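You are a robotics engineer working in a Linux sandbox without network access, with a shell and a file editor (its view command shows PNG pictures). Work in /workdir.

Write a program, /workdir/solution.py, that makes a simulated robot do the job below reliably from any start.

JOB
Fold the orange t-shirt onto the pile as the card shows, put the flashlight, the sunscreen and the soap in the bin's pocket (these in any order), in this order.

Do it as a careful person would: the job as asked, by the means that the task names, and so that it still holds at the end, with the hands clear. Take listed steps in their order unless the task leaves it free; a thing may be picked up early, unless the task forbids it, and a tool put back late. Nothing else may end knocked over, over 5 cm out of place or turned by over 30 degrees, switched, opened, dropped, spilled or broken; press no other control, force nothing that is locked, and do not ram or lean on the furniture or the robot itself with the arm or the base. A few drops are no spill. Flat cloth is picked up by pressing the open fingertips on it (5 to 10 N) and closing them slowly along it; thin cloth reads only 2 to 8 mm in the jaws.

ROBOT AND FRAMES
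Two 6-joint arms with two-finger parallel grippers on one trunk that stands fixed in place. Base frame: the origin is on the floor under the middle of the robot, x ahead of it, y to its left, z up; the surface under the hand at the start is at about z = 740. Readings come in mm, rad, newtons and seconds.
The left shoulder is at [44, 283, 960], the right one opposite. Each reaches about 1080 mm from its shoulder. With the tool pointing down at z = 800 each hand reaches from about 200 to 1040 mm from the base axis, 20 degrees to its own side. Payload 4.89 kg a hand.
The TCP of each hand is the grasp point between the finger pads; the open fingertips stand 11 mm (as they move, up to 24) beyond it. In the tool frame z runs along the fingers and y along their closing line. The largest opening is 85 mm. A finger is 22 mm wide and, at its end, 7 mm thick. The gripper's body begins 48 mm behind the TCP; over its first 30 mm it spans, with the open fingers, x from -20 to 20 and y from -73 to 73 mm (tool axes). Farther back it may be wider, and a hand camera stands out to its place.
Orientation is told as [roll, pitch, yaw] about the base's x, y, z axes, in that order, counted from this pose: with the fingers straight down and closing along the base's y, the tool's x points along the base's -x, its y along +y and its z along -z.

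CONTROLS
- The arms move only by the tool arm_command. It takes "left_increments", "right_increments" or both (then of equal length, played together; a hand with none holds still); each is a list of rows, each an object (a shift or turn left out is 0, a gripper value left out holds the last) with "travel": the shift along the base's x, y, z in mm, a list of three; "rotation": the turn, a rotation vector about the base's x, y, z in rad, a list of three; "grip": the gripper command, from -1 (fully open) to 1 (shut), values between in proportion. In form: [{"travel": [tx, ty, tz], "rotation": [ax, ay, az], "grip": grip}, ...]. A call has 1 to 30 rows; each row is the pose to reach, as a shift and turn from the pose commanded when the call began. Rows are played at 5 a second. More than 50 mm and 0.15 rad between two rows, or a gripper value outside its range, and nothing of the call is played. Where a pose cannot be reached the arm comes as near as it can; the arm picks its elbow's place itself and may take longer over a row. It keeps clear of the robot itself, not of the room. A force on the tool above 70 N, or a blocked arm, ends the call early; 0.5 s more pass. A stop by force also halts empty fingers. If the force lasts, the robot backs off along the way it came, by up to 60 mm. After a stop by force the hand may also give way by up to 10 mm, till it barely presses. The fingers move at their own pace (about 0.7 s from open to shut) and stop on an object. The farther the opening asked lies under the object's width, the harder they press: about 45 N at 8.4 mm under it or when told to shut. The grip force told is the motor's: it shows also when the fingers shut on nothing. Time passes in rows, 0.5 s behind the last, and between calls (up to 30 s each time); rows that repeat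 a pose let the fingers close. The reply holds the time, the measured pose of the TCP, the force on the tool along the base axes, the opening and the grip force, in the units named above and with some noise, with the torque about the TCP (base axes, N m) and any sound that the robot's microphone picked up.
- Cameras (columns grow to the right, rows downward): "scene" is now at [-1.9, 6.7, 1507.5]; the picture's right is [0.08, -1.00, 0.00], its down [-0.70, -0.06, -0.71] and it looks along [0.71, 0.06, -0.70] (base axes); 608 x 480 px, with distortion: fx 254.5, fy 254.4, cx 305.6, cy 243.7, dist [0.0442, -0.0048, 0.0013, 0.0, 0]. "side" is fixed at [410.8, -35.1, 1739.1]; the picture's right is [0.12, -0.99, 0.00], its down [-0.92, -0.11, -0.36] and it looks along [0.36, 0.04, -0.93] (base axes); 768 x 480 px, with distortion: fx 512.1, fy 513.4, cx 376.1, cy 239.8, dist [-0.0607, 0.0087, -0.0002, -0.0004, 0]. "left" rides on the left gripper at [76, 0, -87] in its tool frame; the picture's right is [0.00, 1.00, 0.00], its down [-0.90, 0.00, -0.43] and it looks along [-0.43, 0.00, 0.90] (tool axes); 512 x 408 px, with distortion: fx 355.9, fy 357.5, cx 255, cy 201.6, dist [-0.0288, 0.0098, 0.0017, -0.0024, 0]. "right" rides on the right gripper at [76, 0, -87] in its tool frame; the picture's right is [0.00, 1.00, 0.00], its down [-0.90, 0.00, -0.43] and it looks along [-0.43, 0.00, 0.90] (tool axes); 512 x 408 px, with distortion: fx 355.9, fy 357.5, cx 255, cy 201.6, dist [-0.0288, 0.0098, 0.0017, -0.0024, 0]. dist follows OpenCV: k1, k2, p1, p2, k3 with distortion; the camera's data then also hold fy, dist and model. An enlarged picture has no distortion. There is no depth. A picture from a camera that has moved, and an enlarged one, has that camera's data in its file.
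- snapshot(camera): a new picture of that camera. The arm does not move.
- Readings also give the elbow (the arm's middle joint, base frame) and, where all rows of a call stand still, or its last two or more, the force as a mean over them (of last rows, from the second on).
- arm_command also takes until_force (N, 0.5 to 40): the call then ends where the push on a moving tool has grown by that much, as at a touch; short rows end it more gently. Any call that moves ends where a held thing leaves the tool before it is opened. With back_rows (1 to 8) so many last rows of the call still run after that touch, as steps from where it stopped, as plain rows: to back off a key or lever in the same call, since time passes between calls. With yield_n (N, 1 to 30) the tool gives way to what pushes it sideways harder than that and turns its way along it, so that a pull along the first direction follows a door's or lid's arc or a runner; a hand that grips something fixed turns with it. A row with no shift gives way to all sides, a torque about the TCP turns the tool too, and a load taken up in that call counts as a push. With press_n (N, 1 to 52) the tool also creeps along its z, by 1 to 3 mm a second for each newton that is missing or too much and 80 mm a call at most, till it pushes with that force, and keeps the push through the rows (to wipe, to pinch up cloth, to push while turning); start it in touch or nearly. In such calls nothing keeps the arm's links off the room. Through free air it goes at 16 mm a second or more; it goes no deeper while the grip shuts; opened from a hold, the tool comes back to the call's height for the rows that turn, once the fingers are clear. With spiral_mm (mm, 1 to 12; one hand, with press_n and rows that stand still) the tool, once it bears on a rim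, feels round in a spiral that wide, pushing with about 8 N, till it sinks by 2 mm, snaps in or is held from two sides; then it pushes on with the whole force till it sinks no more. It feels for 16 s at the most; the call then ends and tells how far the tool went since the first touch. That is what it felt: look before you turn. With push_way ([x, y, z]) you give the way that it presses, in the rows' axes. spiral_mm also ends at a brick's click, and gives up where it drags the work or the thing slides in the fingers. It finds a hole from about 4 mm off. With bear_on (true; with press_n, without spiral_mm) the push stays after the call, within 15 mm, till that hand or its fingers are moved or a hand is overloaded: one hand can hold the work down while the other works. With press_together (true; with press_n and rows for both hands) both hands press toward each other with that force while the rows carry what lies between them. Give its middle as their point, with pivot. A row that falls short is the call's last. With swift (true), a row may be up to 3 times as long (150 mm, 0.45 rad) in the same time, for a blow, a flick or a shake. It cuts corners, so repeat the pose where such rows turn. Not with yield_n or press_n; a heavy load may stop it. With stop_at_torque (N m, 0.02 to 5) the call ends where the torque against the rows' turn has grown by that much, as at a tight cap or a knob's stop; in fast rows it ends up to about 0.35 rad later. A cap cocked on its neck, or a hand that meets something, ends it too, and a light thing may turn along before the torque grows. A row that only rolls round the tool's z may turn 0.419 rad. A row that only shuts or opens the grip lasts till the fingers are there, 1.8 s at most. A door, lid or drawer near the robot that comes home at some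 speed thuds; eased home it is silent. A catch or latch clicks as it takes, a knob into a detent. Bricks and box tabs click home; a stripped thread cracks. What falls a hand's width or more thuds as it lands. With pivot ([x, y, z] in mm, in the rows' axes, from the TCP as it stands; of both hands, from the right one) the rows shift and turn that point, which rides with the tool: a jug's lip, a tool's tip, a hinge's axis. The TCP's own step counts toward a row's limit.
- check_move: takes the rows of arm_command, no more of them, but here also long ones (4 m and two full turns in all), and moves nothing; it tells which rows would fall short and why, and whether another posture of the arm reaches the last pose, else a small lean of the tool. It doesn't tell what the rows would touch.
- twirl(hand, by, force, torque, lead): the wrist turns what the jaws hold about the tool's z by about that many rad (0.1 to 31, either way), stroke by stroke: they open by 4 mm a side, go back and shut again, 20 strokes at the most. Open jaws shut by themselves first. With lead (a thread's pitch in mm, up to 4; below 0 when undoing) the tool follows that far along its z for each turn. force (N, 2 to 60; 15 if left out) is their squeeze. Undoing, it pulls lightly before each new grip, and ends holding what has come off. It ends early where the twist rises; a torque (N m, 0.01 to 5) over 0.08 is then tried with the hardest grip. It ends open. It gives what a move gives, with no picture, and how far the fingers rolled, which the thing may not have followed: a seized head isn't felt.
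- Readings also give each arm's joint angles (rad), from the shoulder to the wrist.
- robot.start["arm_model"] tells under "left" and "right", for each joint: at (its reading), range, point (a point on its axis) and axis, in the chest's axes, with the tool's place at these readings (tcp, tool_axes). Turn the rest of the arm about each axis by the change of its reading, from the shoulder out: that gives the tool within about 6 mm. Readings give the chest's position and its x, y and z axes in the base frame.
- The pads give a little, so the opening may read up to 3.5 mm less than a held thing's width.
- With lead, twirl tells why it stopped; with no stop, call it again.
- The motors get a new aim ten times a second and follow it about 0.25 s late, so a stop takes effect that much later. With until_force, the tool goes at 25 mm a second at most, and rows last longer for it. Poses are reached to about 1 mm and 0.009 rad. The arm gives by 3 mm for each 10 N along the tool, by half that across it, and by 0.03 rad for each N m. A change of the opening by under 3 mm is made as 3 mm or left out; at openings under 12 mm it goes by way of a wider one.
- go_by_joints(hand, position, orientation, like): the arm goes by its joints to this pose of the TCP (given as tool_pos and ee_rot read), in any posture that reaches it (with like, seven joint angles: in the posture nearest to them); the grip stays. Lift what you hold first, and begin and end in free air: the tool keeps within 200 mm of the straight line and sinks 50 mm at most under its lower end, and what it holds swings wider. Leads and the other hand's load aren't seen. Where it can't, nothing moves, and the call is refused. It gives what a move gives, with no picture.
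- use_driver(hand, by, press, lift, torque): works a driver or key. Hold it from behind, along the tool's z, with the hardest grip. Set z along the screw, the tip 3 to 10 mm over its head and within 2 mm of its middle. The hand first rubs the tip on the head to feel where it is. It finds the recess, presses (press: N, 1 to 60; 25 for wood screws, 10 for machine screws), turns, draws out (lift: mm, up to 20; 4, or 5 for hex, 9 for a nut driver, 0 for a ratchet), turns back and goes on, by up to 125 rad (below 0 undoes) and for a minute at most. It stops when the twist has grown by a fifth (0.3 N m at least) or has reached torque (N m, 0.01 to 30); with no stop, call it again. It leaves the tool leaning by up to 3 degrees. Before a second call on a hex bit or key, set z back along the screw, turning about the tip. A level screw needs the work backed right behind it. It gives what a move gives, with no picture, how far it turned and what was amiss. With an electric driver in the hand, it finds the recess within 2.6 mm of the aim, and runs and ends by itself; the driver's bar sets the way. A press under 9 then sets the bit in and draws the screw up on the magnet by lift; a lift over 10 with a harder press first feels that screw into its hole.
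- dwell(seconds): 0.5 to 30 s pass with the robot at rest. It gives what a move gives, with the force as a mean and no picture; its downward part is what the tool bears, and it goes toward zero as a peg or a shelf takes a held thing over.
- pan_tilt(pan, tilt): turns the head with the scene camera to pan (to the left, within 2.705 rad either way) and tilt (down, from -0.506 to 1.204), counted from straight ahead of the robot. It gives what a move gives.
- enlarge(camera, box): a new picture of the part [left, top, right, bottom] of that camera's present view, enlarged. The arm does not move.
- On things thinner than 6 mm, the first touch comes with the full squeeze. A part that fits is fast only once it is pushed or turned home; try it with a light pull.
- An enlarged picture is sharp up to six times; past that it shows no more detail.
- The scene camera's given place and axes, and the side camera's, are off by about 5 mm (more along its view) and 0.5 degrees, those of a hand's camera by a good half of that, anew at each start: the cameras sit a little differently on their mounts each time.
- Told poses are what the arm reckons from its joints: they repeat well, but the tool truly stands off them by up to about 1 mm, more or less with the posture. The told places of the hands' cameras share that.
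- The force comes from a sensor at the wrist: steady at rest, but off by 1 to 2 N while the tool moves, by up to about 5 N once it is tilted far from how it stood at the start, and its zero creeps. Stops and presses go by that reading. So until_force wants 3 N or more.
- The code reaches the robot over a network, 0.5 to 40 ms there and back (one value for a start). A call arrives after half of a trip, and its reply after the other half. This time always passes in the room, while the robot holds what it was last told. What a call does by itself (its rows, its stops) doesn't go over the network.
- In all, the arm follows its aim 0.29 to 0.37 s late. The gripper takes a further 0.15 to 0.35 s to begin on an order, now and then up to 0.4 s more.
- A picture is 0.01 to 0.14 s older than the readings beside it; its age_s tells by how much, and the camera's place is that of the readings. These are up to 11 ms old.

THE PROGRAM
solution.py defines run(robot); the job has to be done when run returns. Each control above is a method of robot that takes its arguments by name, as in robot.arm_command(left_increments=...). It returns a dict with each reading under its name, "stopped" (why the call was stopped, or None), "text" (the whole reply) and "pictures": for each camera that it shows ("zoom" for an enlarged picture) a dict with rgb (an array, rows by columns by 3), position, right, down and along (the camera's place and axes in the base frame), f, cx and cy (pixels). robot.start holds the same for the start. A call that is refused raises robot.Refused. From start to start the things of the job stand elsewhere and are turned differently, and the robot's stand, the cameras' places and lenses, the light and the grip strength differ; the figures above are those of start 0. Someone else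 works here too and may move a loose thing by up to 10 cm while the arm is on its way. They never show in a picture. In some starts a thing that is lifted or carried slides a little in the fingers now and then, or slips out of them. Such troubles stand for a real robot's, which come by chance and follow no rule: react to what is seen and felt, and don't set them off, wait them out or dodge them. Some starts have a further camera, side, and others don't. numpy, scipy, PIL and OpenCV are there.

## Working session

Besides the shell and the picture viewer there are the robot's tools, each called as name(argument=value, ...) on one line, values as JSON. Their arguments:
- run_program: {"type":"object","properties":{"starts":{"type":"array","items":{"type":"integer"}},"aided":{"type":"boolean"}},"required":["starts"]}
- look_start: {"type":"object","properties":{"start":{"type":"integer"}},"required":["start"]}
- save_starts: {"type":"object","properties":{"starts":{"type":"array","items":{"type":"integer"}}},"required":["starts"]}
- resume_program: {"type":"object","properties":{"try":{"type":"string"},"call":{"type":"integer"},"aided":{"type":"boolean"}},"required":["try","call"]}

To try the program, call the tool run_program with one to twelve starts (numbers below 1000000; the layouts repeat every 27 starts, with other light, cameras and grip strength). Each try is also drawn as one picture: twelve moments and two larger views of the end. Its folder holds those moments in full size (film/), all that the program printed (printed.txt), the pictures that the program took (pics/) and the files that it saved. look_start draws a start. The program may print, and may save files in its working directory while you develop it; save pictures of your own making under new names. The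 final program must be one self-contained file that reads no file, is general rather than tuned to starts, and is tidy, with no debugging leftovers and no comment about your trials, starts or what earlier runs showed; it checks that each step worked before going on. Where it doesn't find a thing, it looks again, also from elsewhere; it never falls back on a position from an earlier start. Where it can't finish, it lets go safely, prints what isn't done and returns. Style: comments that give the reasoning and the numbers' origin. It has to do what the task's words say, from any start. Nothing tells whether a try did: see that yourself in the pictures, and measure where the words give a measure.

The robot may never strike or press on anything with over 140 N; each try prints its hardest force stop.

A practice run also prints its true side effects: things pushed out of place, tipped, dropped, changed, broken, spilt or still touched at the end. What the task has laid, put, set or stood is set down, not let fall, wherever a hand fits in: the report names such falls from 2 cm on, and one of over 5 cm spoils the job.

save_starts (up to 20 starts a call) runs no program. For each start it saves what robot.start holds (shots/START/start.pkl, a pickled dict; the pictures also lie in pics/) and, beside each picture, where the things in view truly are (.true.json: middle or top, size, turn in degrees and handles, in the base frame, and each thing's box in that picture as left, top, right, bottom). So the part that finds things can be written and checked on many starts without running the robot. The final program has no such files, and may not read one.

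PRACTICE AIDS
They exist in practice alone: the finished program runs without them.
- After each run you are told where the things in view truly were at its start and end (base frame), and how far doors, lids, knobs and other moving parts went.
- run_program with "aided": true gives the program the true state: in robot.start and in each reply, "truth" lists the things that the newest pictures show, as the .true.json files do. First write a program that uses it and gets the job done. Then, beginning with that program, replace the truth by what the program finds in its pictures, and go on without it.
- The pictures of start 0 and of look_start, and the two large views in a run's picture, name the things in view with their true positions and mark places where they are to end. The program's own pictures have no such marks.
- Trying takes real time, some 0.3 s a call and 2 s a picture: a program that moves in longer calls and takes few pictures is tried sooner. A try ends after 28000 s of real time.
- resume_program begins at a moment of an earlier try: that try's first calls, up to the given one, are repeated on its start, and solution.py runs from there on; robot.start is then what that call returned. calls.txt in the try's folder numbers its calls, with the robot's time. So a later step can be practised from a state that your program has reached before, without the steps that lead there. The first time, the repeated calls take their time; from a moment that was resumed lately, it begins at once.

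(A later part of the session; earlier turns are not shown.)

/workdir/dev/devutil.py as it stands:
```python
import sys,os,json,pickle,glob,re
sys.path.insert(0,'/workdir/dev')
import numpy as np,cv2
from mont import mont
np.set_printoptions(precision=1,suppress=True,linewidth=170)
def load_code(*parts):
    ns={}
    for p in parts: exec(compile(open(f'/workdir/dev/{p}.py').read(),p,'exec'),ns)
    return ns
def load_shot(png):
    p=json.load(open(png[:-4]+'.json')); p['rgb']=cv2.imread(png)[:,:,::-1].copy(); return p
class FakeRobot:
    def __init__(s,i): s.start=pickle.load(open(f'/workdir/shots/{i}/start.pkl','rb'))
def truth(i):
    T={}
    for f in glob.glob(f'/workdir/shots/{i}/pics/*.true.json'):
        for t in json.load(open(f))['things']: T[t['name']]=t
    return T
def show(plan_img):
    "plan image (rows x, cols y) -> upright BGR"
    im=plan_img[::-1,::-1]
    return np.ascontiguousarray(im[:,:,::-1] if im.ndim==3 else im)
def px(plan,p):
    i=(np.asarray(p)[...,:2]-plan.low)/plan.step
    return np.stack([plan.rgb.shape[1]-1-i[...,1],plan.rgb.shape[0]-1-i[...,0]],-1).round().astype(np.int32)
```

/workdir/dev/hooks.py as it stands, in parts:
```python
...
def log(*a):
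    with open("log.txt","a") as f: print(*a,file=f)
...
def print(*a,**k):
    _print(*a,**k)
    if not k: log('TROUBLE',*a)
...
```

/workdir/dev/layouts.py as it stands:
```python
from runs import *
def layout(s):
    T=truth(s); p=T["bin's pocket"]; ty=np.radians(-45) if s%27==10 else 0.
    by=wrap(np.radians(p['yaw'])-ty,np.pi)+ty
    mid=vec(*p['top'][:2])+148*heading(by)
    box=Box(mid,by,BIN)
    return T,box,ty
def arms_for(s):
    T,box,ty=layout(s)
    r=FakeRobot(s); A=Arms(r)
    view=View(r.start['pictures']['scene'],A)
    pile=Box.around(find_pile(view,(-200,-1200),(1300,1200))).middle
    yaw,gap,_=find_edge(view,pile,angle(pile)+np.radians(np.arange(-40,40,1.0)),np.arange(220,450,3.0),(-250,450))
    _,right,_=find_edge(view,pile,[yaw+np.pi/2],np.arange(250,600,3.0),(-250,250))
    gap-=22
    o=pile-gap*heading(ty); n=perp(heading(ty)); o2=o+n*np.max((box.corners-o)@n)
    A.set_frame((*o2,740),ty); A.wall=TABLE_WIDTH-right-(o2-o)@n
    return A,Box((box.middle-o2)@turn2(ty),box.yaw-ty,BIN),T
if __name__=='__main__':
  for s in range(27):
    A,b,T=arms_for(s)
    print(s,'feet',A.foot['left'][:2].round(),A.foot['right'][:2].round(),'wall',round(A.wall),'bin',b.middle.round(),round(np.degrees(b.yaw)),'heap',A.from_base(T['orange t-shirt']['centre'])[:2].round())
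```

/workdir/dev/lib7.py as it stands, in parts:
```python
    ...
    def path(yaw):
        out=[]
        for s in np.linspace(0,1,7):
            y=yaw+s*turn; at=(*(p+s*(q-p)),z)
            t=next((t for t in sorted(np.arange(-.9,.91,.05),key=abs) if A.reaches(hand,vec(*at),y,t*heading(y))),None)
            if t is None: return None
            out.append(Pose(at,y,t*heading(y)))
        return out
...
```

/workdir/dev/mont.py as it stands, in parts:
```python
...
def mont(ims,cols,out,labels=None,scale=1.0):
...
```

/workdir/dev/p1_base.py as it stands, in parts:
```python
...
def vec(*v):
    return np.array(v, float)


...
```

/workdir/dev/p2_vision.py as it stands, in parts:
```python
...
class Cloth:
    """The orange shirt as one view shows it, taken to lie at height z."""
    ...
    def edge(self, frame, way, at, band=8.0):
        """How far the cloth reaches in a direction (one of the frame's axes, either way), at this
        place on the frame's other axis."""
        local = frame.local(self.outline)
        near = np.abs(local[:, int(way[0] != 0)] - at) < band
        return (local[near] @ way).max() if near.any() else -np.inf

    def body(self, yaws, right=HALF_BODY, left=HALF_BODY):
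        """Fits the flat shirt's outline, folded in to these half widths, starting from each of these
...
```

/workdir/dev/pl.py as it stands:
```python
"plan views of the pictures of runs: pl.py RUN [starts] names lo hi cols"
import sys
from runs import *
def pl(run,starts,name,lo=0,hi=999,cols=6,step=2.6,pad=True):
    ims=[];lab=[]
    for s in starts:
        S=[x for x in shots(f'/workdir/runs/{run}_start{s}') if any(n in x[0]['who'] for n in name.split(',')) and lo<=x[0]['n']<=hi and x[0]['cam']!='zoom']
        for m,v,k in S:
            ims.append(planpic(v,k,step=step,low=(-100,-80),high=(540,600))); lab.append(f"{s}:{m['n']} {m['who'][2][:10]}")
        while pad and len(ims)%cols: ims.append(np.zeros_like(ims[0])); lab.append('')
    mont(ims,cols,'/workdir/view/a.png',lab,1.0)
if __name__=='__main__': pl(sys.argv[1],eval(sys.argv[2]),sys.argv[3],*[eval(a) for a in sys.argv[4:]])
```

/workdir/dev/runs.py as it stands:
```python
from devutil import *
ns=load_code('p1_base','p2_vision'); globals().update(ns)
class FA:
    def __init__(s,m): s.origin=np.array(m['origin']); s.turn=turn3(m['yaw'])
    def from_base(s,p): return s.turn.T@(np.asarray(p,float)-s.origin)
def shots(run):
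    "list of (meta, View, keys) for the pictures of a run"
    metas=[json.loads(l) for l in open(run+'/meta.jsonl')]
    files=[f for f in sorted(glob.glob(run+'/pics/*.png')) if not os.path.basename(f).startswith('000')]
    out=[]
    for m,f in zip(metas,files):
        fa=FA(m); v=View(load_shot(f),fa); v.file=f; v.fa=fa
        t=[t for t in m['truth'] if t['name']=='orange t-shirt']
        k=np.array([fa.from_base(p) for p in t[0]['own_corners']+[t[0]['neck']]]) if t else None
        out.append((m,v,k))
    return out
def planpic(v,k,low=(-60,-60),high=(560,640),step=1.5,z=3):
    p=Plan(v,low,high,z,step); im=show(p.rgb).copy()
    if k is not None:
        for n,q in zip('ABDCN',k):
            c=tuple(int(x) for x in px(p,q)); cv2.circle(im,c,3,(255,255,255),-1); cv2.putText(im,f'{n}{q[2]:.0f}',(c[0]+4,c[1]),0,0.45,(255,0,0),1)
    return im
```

View /workdir/view/a.png

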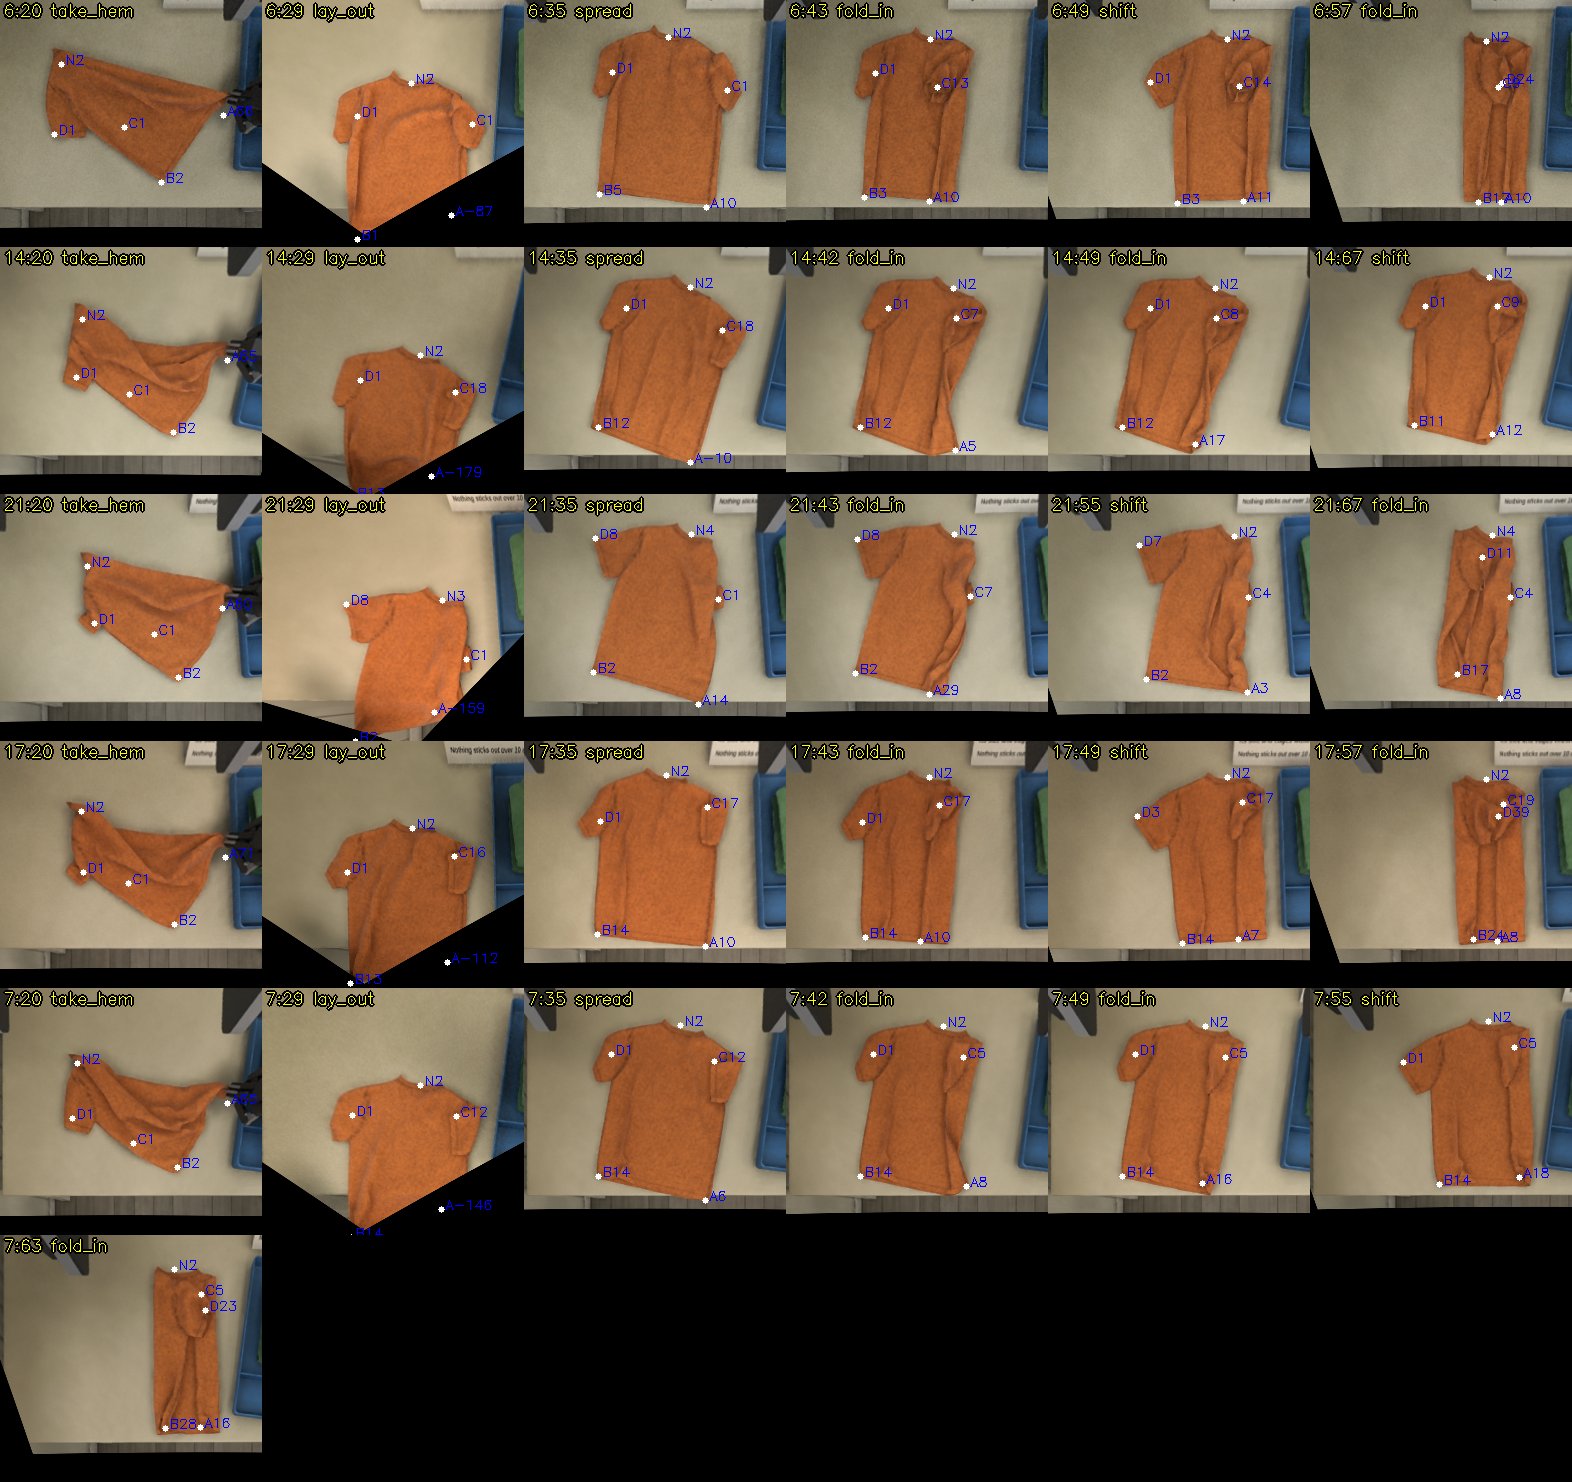

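```bash
cd /workdir/dev; grep -v TRUTH ../runs/021_start6/log.txt | cut -c1-200 | sed -n 76,104p; echo; grep -v TRUTH ../runs/021_start14/log.txt | cut -c1-170 | sed -n 42,88p
```

```text
[63] arm_ travel<travel<bite real=1181 t=127.7 L[-26. 172.  96.] y1.0 l0.77 F[ 1.7 -2.  -1.6] w84.7 R[-27.  93.  95.] y-1.0 l0.76 F[ 2.5  2.1 -1.7] w85.2
[64] arm_ bite<fold_in_half<fold_shirt real=1206 t=131.9 L[-10. 189.  12.] y0.7 l1.12 F[ 1.7 -3.  -1.9] w22.1 R[-11.  74.  13.] y-0.7 l1.12 F[ 3.1  4.5 -3.2] w24.5
[65] arm_ bite<fold_in_half<fold_shirt real=1257 t=137.6 L[-10. 189.  12.] y0.7 l1.12 F[ 1.8 -2.8 -1.9] w6.5 R[-11.  74.  13.] y-0.7 l1.12 F[ 3.2  4.3 -3.4] w4.1
[66] arm_ carry<fold_in_half<fold_shirt real=1306 t=141.1 L[145. 192. 144.] y1.4 l0.86 F[ 1.8 -3.4 -2. ] w6.0 R[144.  68. 145.] y-1.4 l0.86 F[ 2.8  3.1 -2.8] w4.1
[67] snap picture<fold_in_half<fold_shirt real=1309 t=141.1
  collar [233.2   6.8] [378.  134.9]
[68] snap picture<fold_in_half<fold_shirt real=1311 t=141.1
  collar [233.2   6.5] [378.  134.5]
[69] arm_ carry<fold_in_half<fold_shirt real=1349 t=143.7 L[309. 196.  29.] y1.7 l0.77 F[ 2.1 -2.4 -1.6] w6.0 R[310.  72.  31.] y-1.7 l0.79 F[ 1.9  1.6 -1.3] w4.1
[70] arm_ lay_end<fold_in_half<fold_shirt real=1380 t=146.2 L[357. 197.  79.] y1.7 l0.77 F[ 1.3 -2.2 -2.6] w25.9 R[357.  73.  80.] y-1.7 l0.91 F[ 3.1  3.1 -3.5] w25.9
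[71] arm_ travel<travel<look real=1389 t=148.7 L[142. 135. 343.] y0.0 l0.06 F[-0.3 -0.5  0.2] w85.2
[72] arm_ travel<travel<look real=1393 t=151.2 R[ -45. -457.  399.] y0.0 l0.01 F[ 0.1  0.4 -0.4] w25.9
[73] snap picture<look<fold_in_half real=1395 t=151.2
  box [309.8 143.7] -0.181 [221.6 191.3]
[74] arm_ travel<travel<look real=1396 t=152.9 L[155. -91. 360.] y-0.3 l0.24 F[ 0.1 -1.1  0. ] w85.2
[75] snap picture<look<lay_on_pile real=1398 t=152.9
  box [ 342.  -157.4] -0.028 [243.2 191.9]
  box [ 342.  -157.4] -0.028 [243.2 191.9]
TROUBLE the hands cannot slide the shirt there; starting again
[76] arm_ travel<travel<look real=1400 t=154.9 L[ 55. 270. 514.] y-0.0 l0.06 F[ 0.1 -0.3  0.1] w85.2
[77] snap picture<look<find_shirt real=1401 t=154.9
[78] arm_ travel<travel<pinch real=1409 t=157.3 L[412. 182.  40.] y-0.0 l0.40 F[ 0.3 -0.7  0.5] w40.3
[79] arm_ touch<pinch<fetch real=1434 t=159.5 L[412. 182.  10.] y-0.0 l0.40 F[ 0.7 -1.1  2.8] w40.3 STOP touch
[80] arm_ pinch<fetch<fold_shirt real=1492 t=165.2 L[412. 183.  11.] y-0.0 l0.41 F[0.3 0.4 3.6] w4.1
[81] arm_ put_down<fetch<fold_shirt real=1533 t=168.8 L[330. 270.  48.] y-0.0 l0.01 F[ 0.1 -0.2  0.1] w3.6
[82] arm_ let_go<put_down<fetch real=1552 t=171.1 L[330. 270.  94.] y-0.0 l0.01 F[ 0.5  0.2 -0.5] w50.4
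[83] arm_ travel<travel<look real=1557 t=173.2 L[ 55. 270. 513.] y-0.0 l0.06 F[0.4 0.  0. ] w85.2
[84] snap picture<look<find_shirt real=1559 t=173.2
  body [143.3 199.3] 1.25 fit15 0.42 fit30 0.53 kept 0.42 print True area 46192.0

[33] arm_ slide<lay_out<spread real=834 t=79.6 L[440. 245.  28.] y0.0 l0.20 F[ 0.2 -0.7 -0.8] w85.1
[34] arm_ travel<travel<look real=840 t=81.8 L[ 55. 270. 513.] y0.0 l0.06 F[-0.5 -0.4  0.2] w85.1
[35] snap picture<look<spread real=841 t=81.8
  body [ 22.3 298.5] -0.31 fit15 0.92 fit30 1.00 kept 0.95 print False area 133764.0
[36] arm_ travel<travel<pinch real=846 t=84.2 L[272.  58.  11.] y-0.3 l0.00 F[ 0.2 -0.1  0.4] w30.4
[37] arm_ touch<pinch<turn_in real=856 t=85.5 L[273.  59.   4.] y-0.3 l0.00 F[-0.3 -0.1  2.1] w30.4 STOP touch
[38] arm_ pinch<turn_in<fold_side real=873 t=87.0 L[273.  59.   4.] y-0.3 l0.00 F[-0.7  0.1  3.9] w3.3
[39] arm_ carry<turn_in<fold_side real=902 t=89.2 L[316. 168.  10.] y-0.3 l0.00 F[-0.4 -0.8  0.8] w3.3
[40] arm_ let_go<turn_in<fold_side real=928 t=91.6 L[318. 174.  56.] y-0.3 l0.00 F[ 0.1 -0.3  0.2] w49.9
[41] arm_ travel<travel<look real=931 t=93.6 L[ 52. 231. 513.] y0.0 l0.06 F[-0.6 -0.3 -0.4] w85.1
[42] snap picture<look<fold_in real=932 t=93.6
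[43] arm_ travel<travel<pinch real=937 t=95.7 L[ 20. 164.  11.] y-0.3 l0.00 F[-0.2 -0.6 -0.4] w29.9
[44] arm_ touch<pinch<turn_in real=948 t=97.1 L[ 21. 164.   2.] y-0.3 l0.00 F[-0.5 -0.1  1.9] w29.9 STOP touch
[45] arm_ pinch<turn_in<fold_side real=962 t=98.5 L[ 21. 164.   2.] y-0.3 l0.01 F[1.2 0.3 4.7] w2.0
[46] arm_ carry<turn_in<fold_side real=982 t=100.7 L[ 43. 233.  11.] y-0.3 l0.00 F[-0.4  0.2  1.2] w2.0
[47] arm_ let_go<turn_in<fold_side real=1000 t=103.0 L[ 45. 239.  55.] y-0.3 l0.00 F[-0.3 -0.3 -0.8] w49.9
[48] arm_ travel<travel<look real=1003 t=104.8 L[ 52. 230. 513.] y-0.0 l0.06 F[ 0.2 -0.1 -0.5] w84.7
[49] snap picture<look<fold_in real=1004 t=104.8
[50] arm_ travel<travel<slide real=1006 t=107.0 L[ 54. 228.   8.] y-0.3 l0.01 F[-0.5 -0.2  0.1] w84.7
[51] arm_ touch<slide<slide real=1014 t=108.7 L[ 54. 228. -11.] y-0.3 l0.00 F[-0.2 -0.6  1.3] w85.1 STOP touch
[52] arm_ slide<slide<shift real=1032 t=111.0 L[ 58. 195.  27.] y-0.3 l0.00 F[-0.4 -0.3 -1. ] w84.7
[53] arm_ travel<travel<slide real=1039 t=112.8 L[330. 178.   9.] y-0.3 l0.01 F[ 0.  -0.2 -0.5] w84.7
[54] arm_ touch<slide<slide real=1054 t=114.5 L[330. 178.  -7.] y-0.3 l0.01 F[-0.5 -0.3  1.9] w85.1 STOP touch
[55] arm_ slide<slide<shift real=1077 t=116.7 L[337. 162.  30.] y-0.3 l0.00 F[-0.2  0.2 -1.1] w84.7
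[56] arm_ travel<travel<slide real=1081 t=118.6 L[ 58. 196.   8.] y-0.3 l0.00 F[-0.3  0.1  0.4] w84.7
[57] arm_ touch<slide<slide real=1092 t=120.4 L[ 58. 196. -11.] y-0.3 l0.01 F[-0.6 -0.6  1.7] w85.1 STOP touch
[58] arm_ slide<slide<slide real=1114 t=122.6 L[ 63. 163.  26.] y-0.2 l0.00 F[ 0.3 -0.1 -0.9] w84.7
[59] arm_ travel<travel<slide real=1120 t=124.5 L[337. 162.   9.] y-0.3 l0.01 F[-0.5  0.2  0.3] w84.7
[60] arm_ touch<slide<slide real=1134 t=126.1 L[337. 162.  -8.] y-0.3 l0.01 F[ 0.2 -0.2  2.1] w85.1 STOP touch
[61] arm_ slide<slide<slide real=1155 t=128.4 L[342. 148.  29.] y-0.2 l0.00 F[ 0.2  0.3 -0.6] w84.7
[62] arm_ travel<travel<slide real=1163 t=131.4 L[342. 147.   8.] y-0.2 l0.00 F[-0.1 -0.4 -0.1] w84.7 R[ 62. 163.  18.] y-1.9 l0.60 F[-0.9  0.8  0.4] w85.1
[63] arm_ touch<slide<slide real=1179 t=133.2 R[ 63. 163.  -3.] y-1.9 l0.60 F[-0.4  0.4  1.3] w85.1 STOP touch
[64] arm_ touch<slide<slide real=1196 t=134.8 L[342. 147.  -7.] y-0.2 l0.00 F[-0.6  0.4  2.1] w85.1 STOP touch
[65] arm_ slide<slide<slide real=1220 t=137.0 L[352. 102.  30.] y-0.0 l0.00 F[ 0.2 -0.1 -1.1] w84.7 R[74. 65. 35.] y-1.7 l0.60 F[-0.6  1.4 -0.2] w85.1
[66] arm_ travel<travel<look real=1225 t=139.6 L[ 63. 182. 513.] y-0.0 l0.06 F[ 1.2 -0.4 -0.2] w84.7 R[  12. -699.  400.] y0.0 l0.00 F[-0.   0.7  0. ] w85.1
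[67] snap picture<look<shift real=1227 t=139.6
  body [ 40.9 213.6] -0.19 fit15 0.97 fit30 1.00 kept 1.00 print False area 110908.0
[68] arm_ travel<travel<pinch real=1232 t=141.7 L[ 80. 331.  12.] y-0.2 l0.00 F[-0.   0.4  0. ] w29.9
[69] arm_ touch<pinch<turn_in real=1244 t=143.1 L[ 81. 331.   2.] y-0.2 l0.00 F[-0.6  0.4  2.4] w29.9 STOP touch
[70] arm_ pinch<turn_in<fold_side real=1259 t=144.5 L[ 81. 331.   2.] y-0.2 l0.01 F[ 0.1 -0.6  3.2] w2.9
[71] arm_ carry<turn_in<fold_side real=1280 t=146.8 L[ 79. 267.  11.] y-0.2 l0.01 F[0.1 0.1 0.3] w2.9
[72] arm_ let_go<turn_in<fold_side real=1300 t=149.2 L[ 80. 262.  56.] y-0.2 l0.01 F[-0.1  0.2 -0.2] w49.9
[73] arm_ travel<travel<pinch real=1308 t=151.4 L[368. 347.  12.] y-0.2 l0.01 F[-0.3  0.3 -0.4] w29.9
[74] arm_ touch<pinch<turn_in real=1320 t=152.8 L[368. 347.   4.] y-0.2 l0.01 F[ 0.6 -0.4  2.4] w29.9 STOP touch
[75] arm_ pinch<turn_in<fold_side real=1333 t=154.2 L[368. 347.   4.] y-0.2 l0.01 F[ 0.  -1.1  2.7] w2.0
[76] arm_ carry<turn_in<fold_side real=1368 t=157.8 L[338. 146.  10.] y-0.2 l0.01 F[-0.2  0.6  0.6] w2.0
[77] arm_ let_go<turn_in<fold_side real=1390 t=160.3 L[337. 140.  56.] y-0.2 l0.00 F[-0.4 -0.4 -0.7] w49.9
```

```bash
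cd /workdir/dev; cat mock.py | cut -c1-220; cat ed.py x.sh
```

```text
"whole program on a kinematic robot with scripted shapes"
import sys,traceback,time
from dry import *
import layouts
def mock(s,verbose=False):
    ns=load(); g=type('G',(),ns); Box=ns['Box']; vec=ns['vec']; heading=ns['heading']
    A0,b,T=layouts.arms_for(s)
    r=Robot(s,None); w=ns['Folding'](r) if 'Job' not in ns else ns['Job'](r); A=w.arms
    A.set_frame(A0.origin,A0.yaw); A.wall=A0.wall; w.bin=Box(b.middle,b.yaw,ns['BIN']); w.pile=Box(w.bin.place((53,0)),b.yaw,ns['PILE'])
    half=[(0,153),(257,152),(243,195),(333,245),(396,128),(441,49),(428,0)]; shirt=np.array(half+[(v,-u) for v,u in half[-2::-1]],float)
    strip=np.array([(0,91),(413,91),(441,49),(428,0),(441,-49),(413,-91),(0,-91)],float)
    st={'n':{}}
    def shape():
        f=sys._getframe(2); who=f.f_code.co_name; k=st['n'][who]=st['n'].get(who,-1)+1
        if who=='find_shirt': who='take_hem'; k=0 if k==0 else 3
        elif who=='take_hem': k=2
        elif who=='take_lowest': who='take_hem'; k=1
        if who=='take_hem':
            if k==3: return np.array([(150,200),(340,250),(330,330),(160,320)])
            c=A.from_base(T['orange t-shirt']['centre'])[:2]
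            return [c+np.array([(-90,-70),(100,-80),(20,120),(-100,30)]),np.array([(95,60),(200,150),(240,430),(100,250)]),np.array([(250,40),(350,470),(200,350),(60,160)])][k%3]
        if who=='lay_out': return Box((-90,210),0,(0,0)).place(shirt)
        if who=='spread': return Box((25,st['slide'][1]),0.0,(0,0)).place(shirt)
        if who=='shift': return Box(st['slide'],0.02).place(np.maximum(shirt,(-1,-91)) if st['slide'][1]<200 else shirt)
        if who=='fold_in': return Box((25,st['slide'][1]),0.0).place(np.maximum(shirt,(-1,-91))) if st['slide'][1]>200 else Box(st['slide'],0.02).place(strip)
        if who=='overhang': return Box(st['slide']-(220,0)).place(strip) if k==0 else Box(st['slide'],0,(225,188)).corners
        if who=='fold_in_half': return Box(st['top']-(115,0),0,(225,188)).corners
        if who=='misfit': return Box(w.pile.middle,w.pile.yaw,(225,188)).corners
    def init(c,view,z=3.):
        c.plan=ns['Plan'](view,(-160,-460),(600,720),z); m=np.zeros(c.plan.seen.shape,np.uint8)
        cv2.fillPoly(m,[((shape()-c.plan.low)/2)[:,::-1].round().astype(np.int32)],1); c.mask=m>0; c.area=m.sum()*4; c.print_shows=sys._getframe(1).f_code.co_name=='misfit'; c.print=w.pile.place([(-30,0)]); c.whole=True
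        c.points=c.plan.xy[c.mask]; c.outline=c.plan.outline(c.mask)
    ns['Cloth'].__init__=init
    sl=ns['Work'].slide
    def slide(self,fr,*k,**kk): r=sl(self,fr,*k,**kk); st['slide']=fr[-1].middle; return r
    ns['Work'].slide=slide
    def ce(v,f): st['top']=f.place((232,-10)); return (232,-10)
    ns['Folding'].collar_end=staticmethod(ce); ns['find_pile']=lambda *a:w.pile.corners
    seq=iter([25,-25,-8,5]*9); ns['fold_setback']=lambda *a:next(seq); ns['PATIENCE']=1; ns['hanging_fold']=lambda *a:(6,0.12); ns['relief']=lambda *a:np.array([20,25.]); msgs=[]; ns['print']=lambda *a,**k:print(*a,**k) 
    play=ns['Arms'].play; bad=[]
    def checked(self,rows,**o):
        who=[f.name for f in traceback.extract_stack()[:-1] if f.name not in('move','go','carry','mock','<module>')][-4:]
        for i in range(len(next(iter(rows.values())))):
            p={h:rows[h][i][0] if h in rows else self.aim[h] for h in ns['HANDS']}
            rm=self.room('left',p['left'],p['right'])
            if rm<-5 and verbose: print(i,round(rm),[(p[h].at.round(),round(p[h].yaw,1),p[h].lean) for h in p])
            if rm<-5: bad.append('ROOM '+'/'.join(who[-3:])+str(round(rm,-1)))
            for h in rows:
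                self.STRETCH=815
                if not self.reaches(h,p[h].at,p[h].yaw,p[h].lean): bad.append('/'.join(who[-3:])+':'+h[0])
                self.STRETCH=803
        return play(self,rows,**o)
    ns['Arms'].play=checked
    t=time.time()
    try: res=str(w.fold_shirt())+' '.join(msgs)
    except Exception as e: res=' '.join(f.name for f in traceback.extract_tb(e.__traceback__)[1:])+': '+repr(e)
    L=open('log.txt').read()
    print(s,res,'t=%.0f'%r.st['t'],'cpu %.1f'%(time.time()-t),'turns',L.count('carry<turn_in'),'touch',L.count('touch<slide'),' '.join(sorted(set(bad))).replace('fold_shirt/','').replace('travel/travel','tr'))
    if verbose: print(L)
if __name__=='__main__':
    for s in (map(int,sys.argv[1].split(',')) if len(sys.argv)>1 else range(27)): mock(s,len(sys.argv)>2)
def sub(f,a,b):
    s=open(f).read(); assert s.count(a)==1,(f,s.count(a),a); open(f,'w').write(s.replace(a,b))
def between(f,a,b,new):
    s=open(f).read(); i=s.index(a); j=s.index(b,i); open(f,'w').write(s[:i]+new+s[j:])
#!/bin/bash
# experiment = parts + logging hooks + the script on stdin
cd /workdir; cat dev/p1_base.py dev/p2_vision.py dev/p3_work.py dev/p[4-9]_*.py dev/hooks.py - 2>/dev/null > solution.py; python3 -m py_compile solution.py
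```

```bash
cd /workdir/dev; python3 - <<'E'
import re
for s in (0,1,2,3,5,6,7,11,12,14,17,21):
    L=open(f'../runs/021_start{s}/log.txt').read().split('\n'); n=0; out=[]; seen=False
    for l in L:
        m=re.match(r'\[(\d+)\] snap picture<look<(\w+)',l)
        if m and seen: out.append(m.group(1)+':'+m.group(2).replace('find_shirt','F').replace('take_lowest','L').replace('take_hem','H').replace('lay_out','O').replace('spread','S'))
        if l.startswith('TROUBLE'): seen=True; out.append('<'+l[8:38]+'>')
    print(s,' '.join(out)[:420])
E
python3 pl.py 021 "[0,1,5,11]" spread,fetch 95 290 8 3.4 False
```

```text
0 <the shirt on the pile is not n> 108:F 110:F 117:F 123:L 125:L 134:H 143:O 149:S <the shirt lies face up; starti> 150:F 156:L 158:L 160:L 169:H 178:O 184:S 192:fold_in 198:shift 205:fold_in 212:fold_in 217:overhang 228:fold_in_half 230:lay_on_pile 236:overhang 241:overhang 246:overhang 270:misfit 272:misfit 274:misfit
1 <the shirt on the pile is not n> 110:F 112:F 119:F 125:L 134:H 143:O 149:S <the shirt lies face up; starti> 150:F 152:F 154:F 160:L 169:H 178:O 184:S <the shirt lies face up; starti> 185:F 191:L 200:H 208:L 217:H 226:O 232:S 244:O 250:S 262:O 268:S <the shirt does not lie flat; s>
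2 <the shirt on the pile is not n> 110:F 112:F 119:F 125:L 134:H 142:L 151:H 159:L 161:L 170:H 178:L 180:L 182:L 191:H <the hem is not to be found; st> 195:F 201:L 210:H 219:O 225:S <the shirt lies face up; starti>
3 <the shirt on the pile is not n> 115:F 117:F 124:F 130:L 139:H 147:L 149:L 151:L <the right hand cannot get at t> 156:F 162:L 171:H 180:O 186:S <the left hand cannot get at th> 187:F 193:L 195:L 197:L <the right hand cannot get at t> 202:F 208:L 217:H 226:O 232:S <the left hand cannot get at th>
5 <the shirt on the pile is not n> 108:F 110:F 117:F 123:L 132:H 141:O 147:S <the shirt lies face up; starti> 148:F 154:L 156:L 158:L <the right hand cannot get at t> 163:F 169:L 178:H 186:L 195:H 203:L 212:H 221:O 227:S <the shirt lies face up; starti>
6 <the hands cannot slide the shi> 77:F 84:F <the left hand has no hold of t> 90:F 96:L 98:L 100:L <the right hand cannot get at t> 105:F 111:L 113:L 122:H 130:L 139:H 148:O 154:S 166:O 172:S 184:O 190:S <the shirt does not lie flat; s>
7 <the shirt on the pile is not n> 114:F 116:F 123:F 129:L 131:L 140:H 148:L 150:L 152:L <the right hand cannot get at t> 157:F 163:L 165:L 167:L <the right hand cannot get at t> 172:F 178:L 187:H 196:O 202:S <the shirt does not lie flat; s> 203:F 205:F 207:F 213:L 215:L 217:L <the right hand cannot get at t>
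11 <the shirt on the pile is not n> 118:F 120:F 127:F 133:L 142:H 150:L 159:H 168:O 174:S <the shirt lies face up; starti> 175:F 181:L 190:H 199:O 205:S <the shirt does not lie flat; s>
12 <the shirt on the pile is not n> 110:F 112:F 119:F 125:L 127:L 129:L 138:H 147:O 153:S <the shirt lies face up; starti> 154:F 160:L 162:L 171:H 179:L 188:H 196:L 205:H 214:O 220:S <the right hand cannot get at t>
14 <the shirt on the pile is not n> 135:F 137:F 144:F 150:L 152:L 154:L <the right hand cannot get at t> 159:F 165:L 167:L 169:L <the right hand cannot get at t> 174:F 180:L 189:H 197:L 206:H 214:L 223:H 232:O 238:S <the shirt lies face up; starti>
17 <the shirt on the pile is not n> 110:F 112:F 119:F 125:L 127:L 129:L 138:H 146:L 155:H 163:L 172:H 181:O 187:S <the left hand cannot get at th> 188:F 194:L 203:H 211:L 213:L 215:L 224:H 232:L 241:H 249:L 251:L 260:H 269:O 275:S <the shirt lies face up; starti>
21 <the folded shirt measures [228> 85:F 92:F 98:L 107:H 115:L 124:H 132:L 141:H 149:L 158:H 167:O 173:S <the left hand cannot get at th> 174:F 180:L 182:L 191:H 200:O 206:S <the left hand cannot get at th>
```

View /workdir/view/a.png

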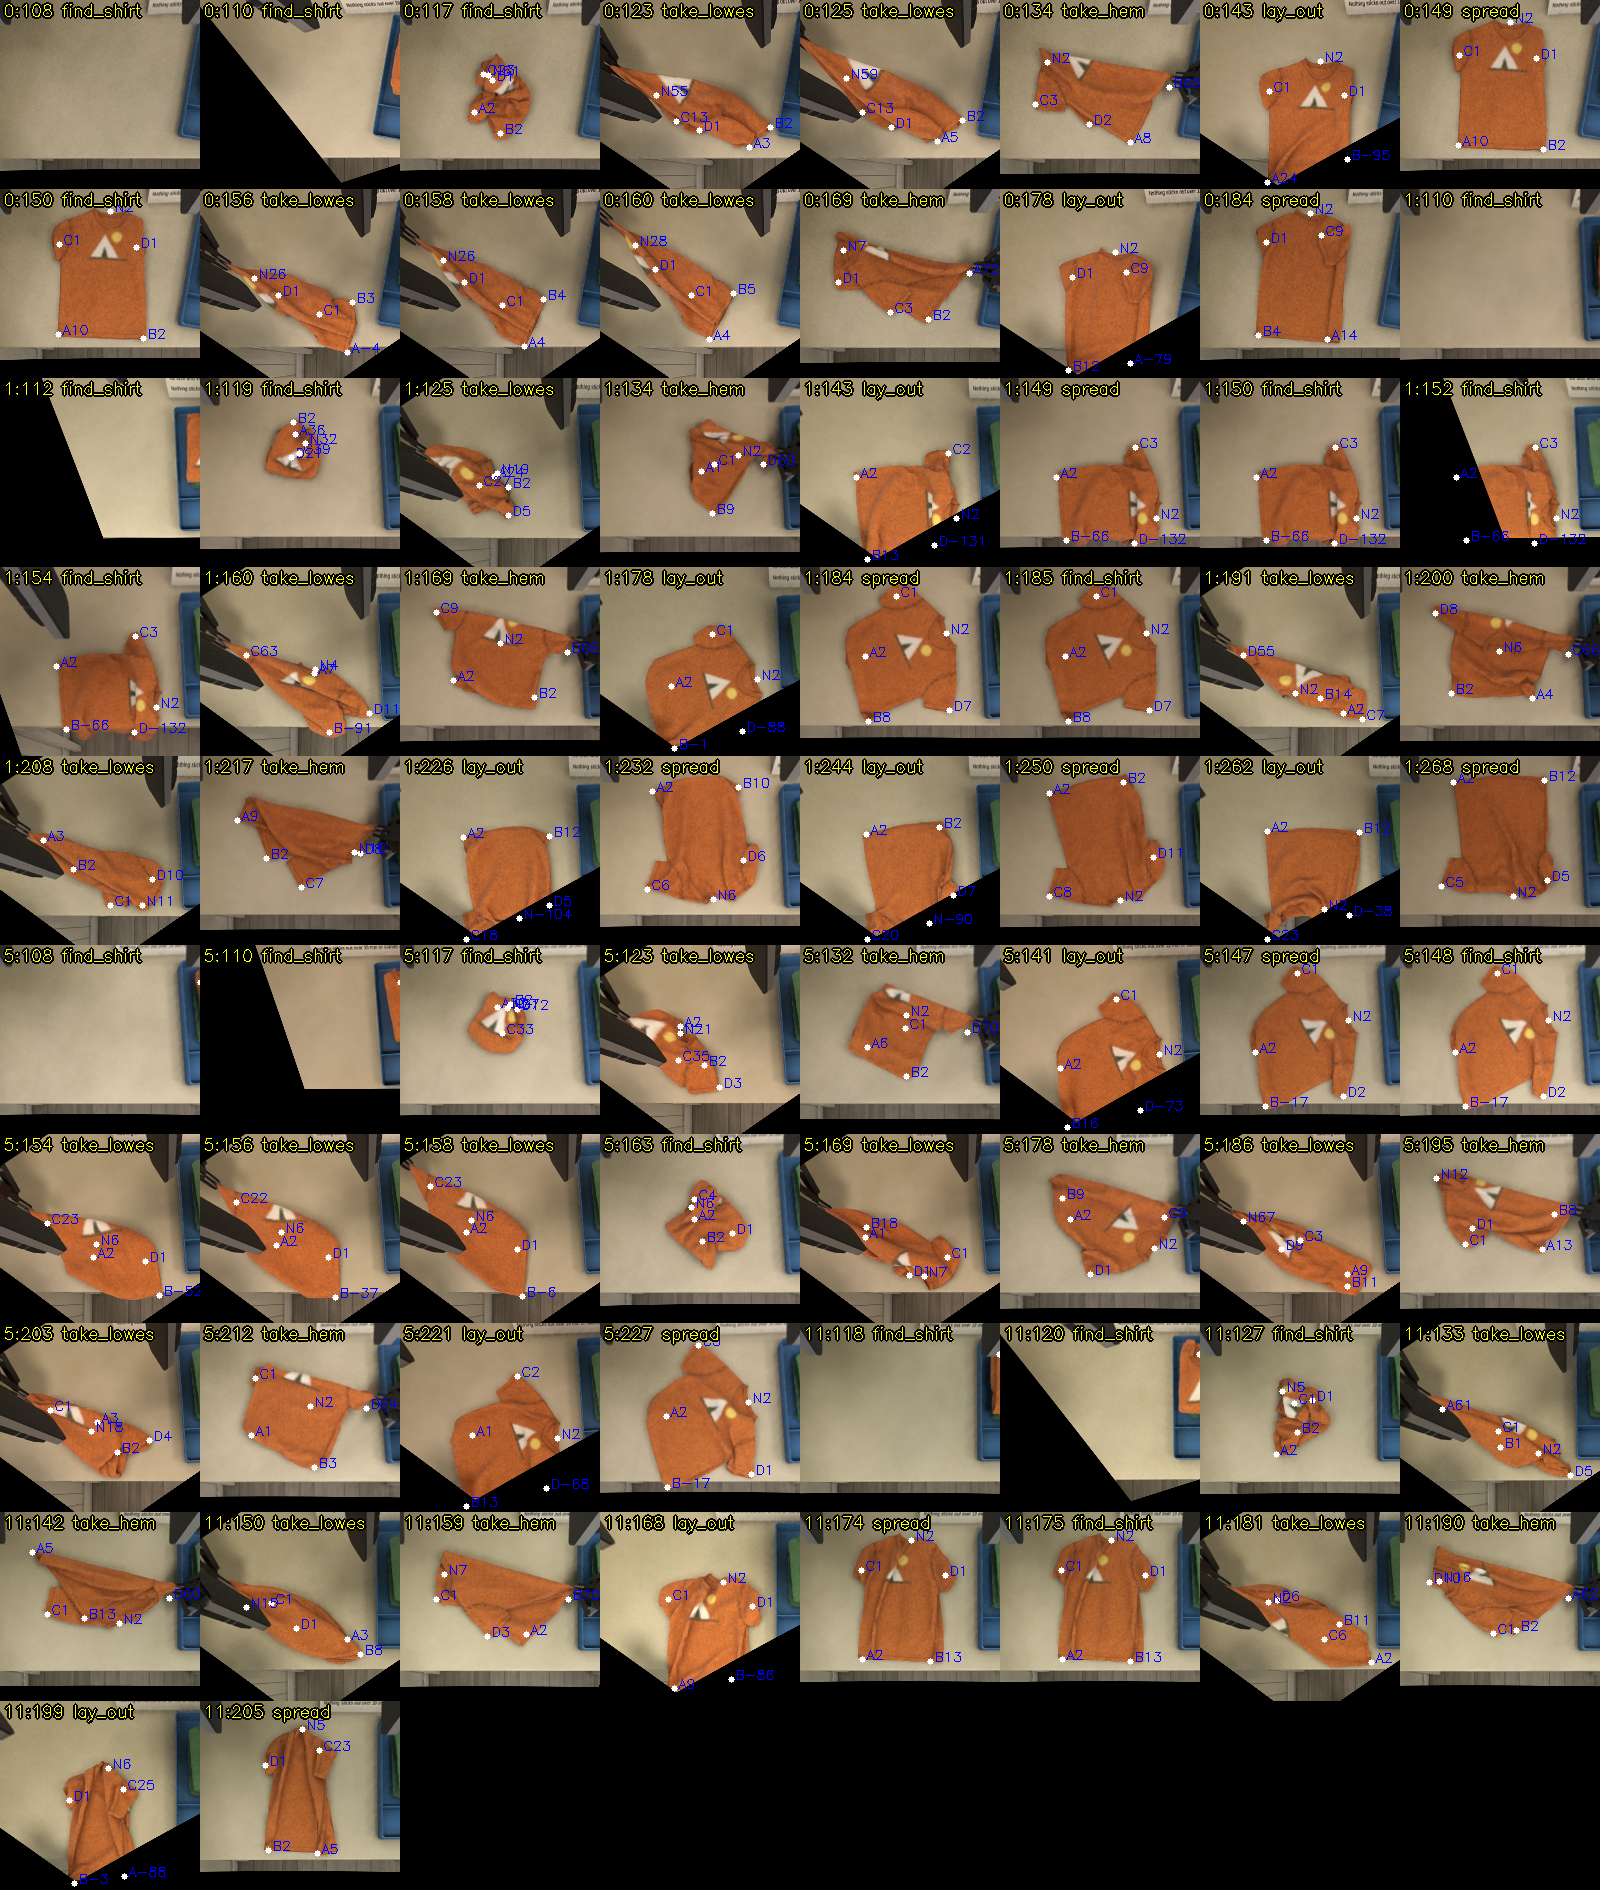

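```bash
cd /workdir/dev; cat > sl.py <<'E'
from runs import *
np.set_printoptions(precision=0,suppress=True,linewidth=200)
rows=[]
for r in sorted(glob.glob('/workdir/runs/0[12][0-9]_start*')):
    if int(r.split('/')[-1][:3])<17 or not os.path.exists(r+'/meta.jsonl'): continue
    try: S=shots(r)
    except Exception as e: continue
    for m,v,k in S:
        if m['who'][1:3]==['look','spread'] and k is not None:
            c=Cloth(v); f,ins=c.body([-0.3,0,0.3])
            if c.print_shows or np.mean(abs(ins)<15)<0.7: continue
            e=[max(c.edge(f,vec(0,s),a) for a in range(290,380,8)) for s in (1,-1)]
            sh=[c.edge(f,vec(0,s),375) for s in (1,-1)]
            rows.append((min(sh),r.split('/')[-1],m['n'],e,sh,np.mean(abs(ins)<15),f,v,k))
rows.sort(key=lambda x:x[0]); print(len(rows))
for x in rows[:24]: print(x[1],x[2],np.array(x[3]),np.array(x[4]),round(x[5],2),x[6].middle,round(x[6].yaw,2))
mont([planpic(x[7],x[8],step=2.6,low=(-60,-40),high=(520,600)) for x in rows[:18]],6,'/workdir/view/a.png',[x[1]+':%d'%x[2] for x in rows[:18]],1.0)
E
python3 sl.py
```

```text
51
021_start21 35 [235. 129.] [186.  86.] 0.83 [ 35. 281.] -0.27
021_start6 190 [213. 123.] [189.  91.] 0.74 [ 19. 235.] -0.01
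017_start1 34 [203. 147.] [145. 105.] 0.72 [ 19. 224.] 0.04
018_start14 34 [214. 133.] [165. 130.] 0.73 [ 26. 299.] -0.19
017_start14 34 [231. 142.] [188. 139.] 0.98 [  9. 284.] -0.17
017_start2 34 [207. 176.] [146. 176.] 1.0 [ 19. 238.] 0.02
021_start0 184 [175. 147.] [170. 147.] 0.99 [ 27. 264.] -0.09
021_start0 35 [217. 203.] [189. 151.] 1.0 [ 29. 247.] -0.03
020_start11 34 [211. 205.] [152. 168.] 1.0 [ 28. 249.] 0.01
020_start1 34 [211. 176.] [175. 155.] 1.0 [ 25. 257.] -0.03
021_start2 35 [228. 238.] [156. 168.] 1.0 [ 32. 246.] -0.04
021_start1 35 [211. 178.] [157. 178.] 1.0 [ 29. 251.] -0.04
018_start2 34 [198. 204.] [157. 175.] 1.0 [ 28. 242.] -0.01
017_start4 34 [203. 158.] [191. 157.] 0.96 [ 13. 265.] -0.1
017_start7 34 [227. 159.] [189. 158.] 0.93 [ 17. 254.] -0.07
020_start7 34 [186. 158.] [183. 158.] 1.0 [ 29. 251.] -0.06
018_start1 34 [209. 158.] [184. 158.] 1.0 [ 25. 247.] -0.03
021_start12 35 [186. 196.] [171. 159.] 1.0 [ 28. 244.] 0.01
018_start5 34 [235. 163.] [188. 161.] 0.98 [ 23. 265.] -0.13
021_start6 35 [188. 195.] [178. 161.] 1.0 [ 24. 258.] -0.1
017_start8 34 [241. 164.] [184. 163.] 1.0 [ 16. 257.] -0.07
018_start8 34 [200. 164.] [180. 164.] 1.0 [ 26. 245.] -0.06
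017_start0 34 [206. 165.] [191. 165.] 1.0 [ 14. 260.] -0.07
020_start11 148 [174. 202.] [165. 167.] 0.98 [ 27. 235.] 0.03
```

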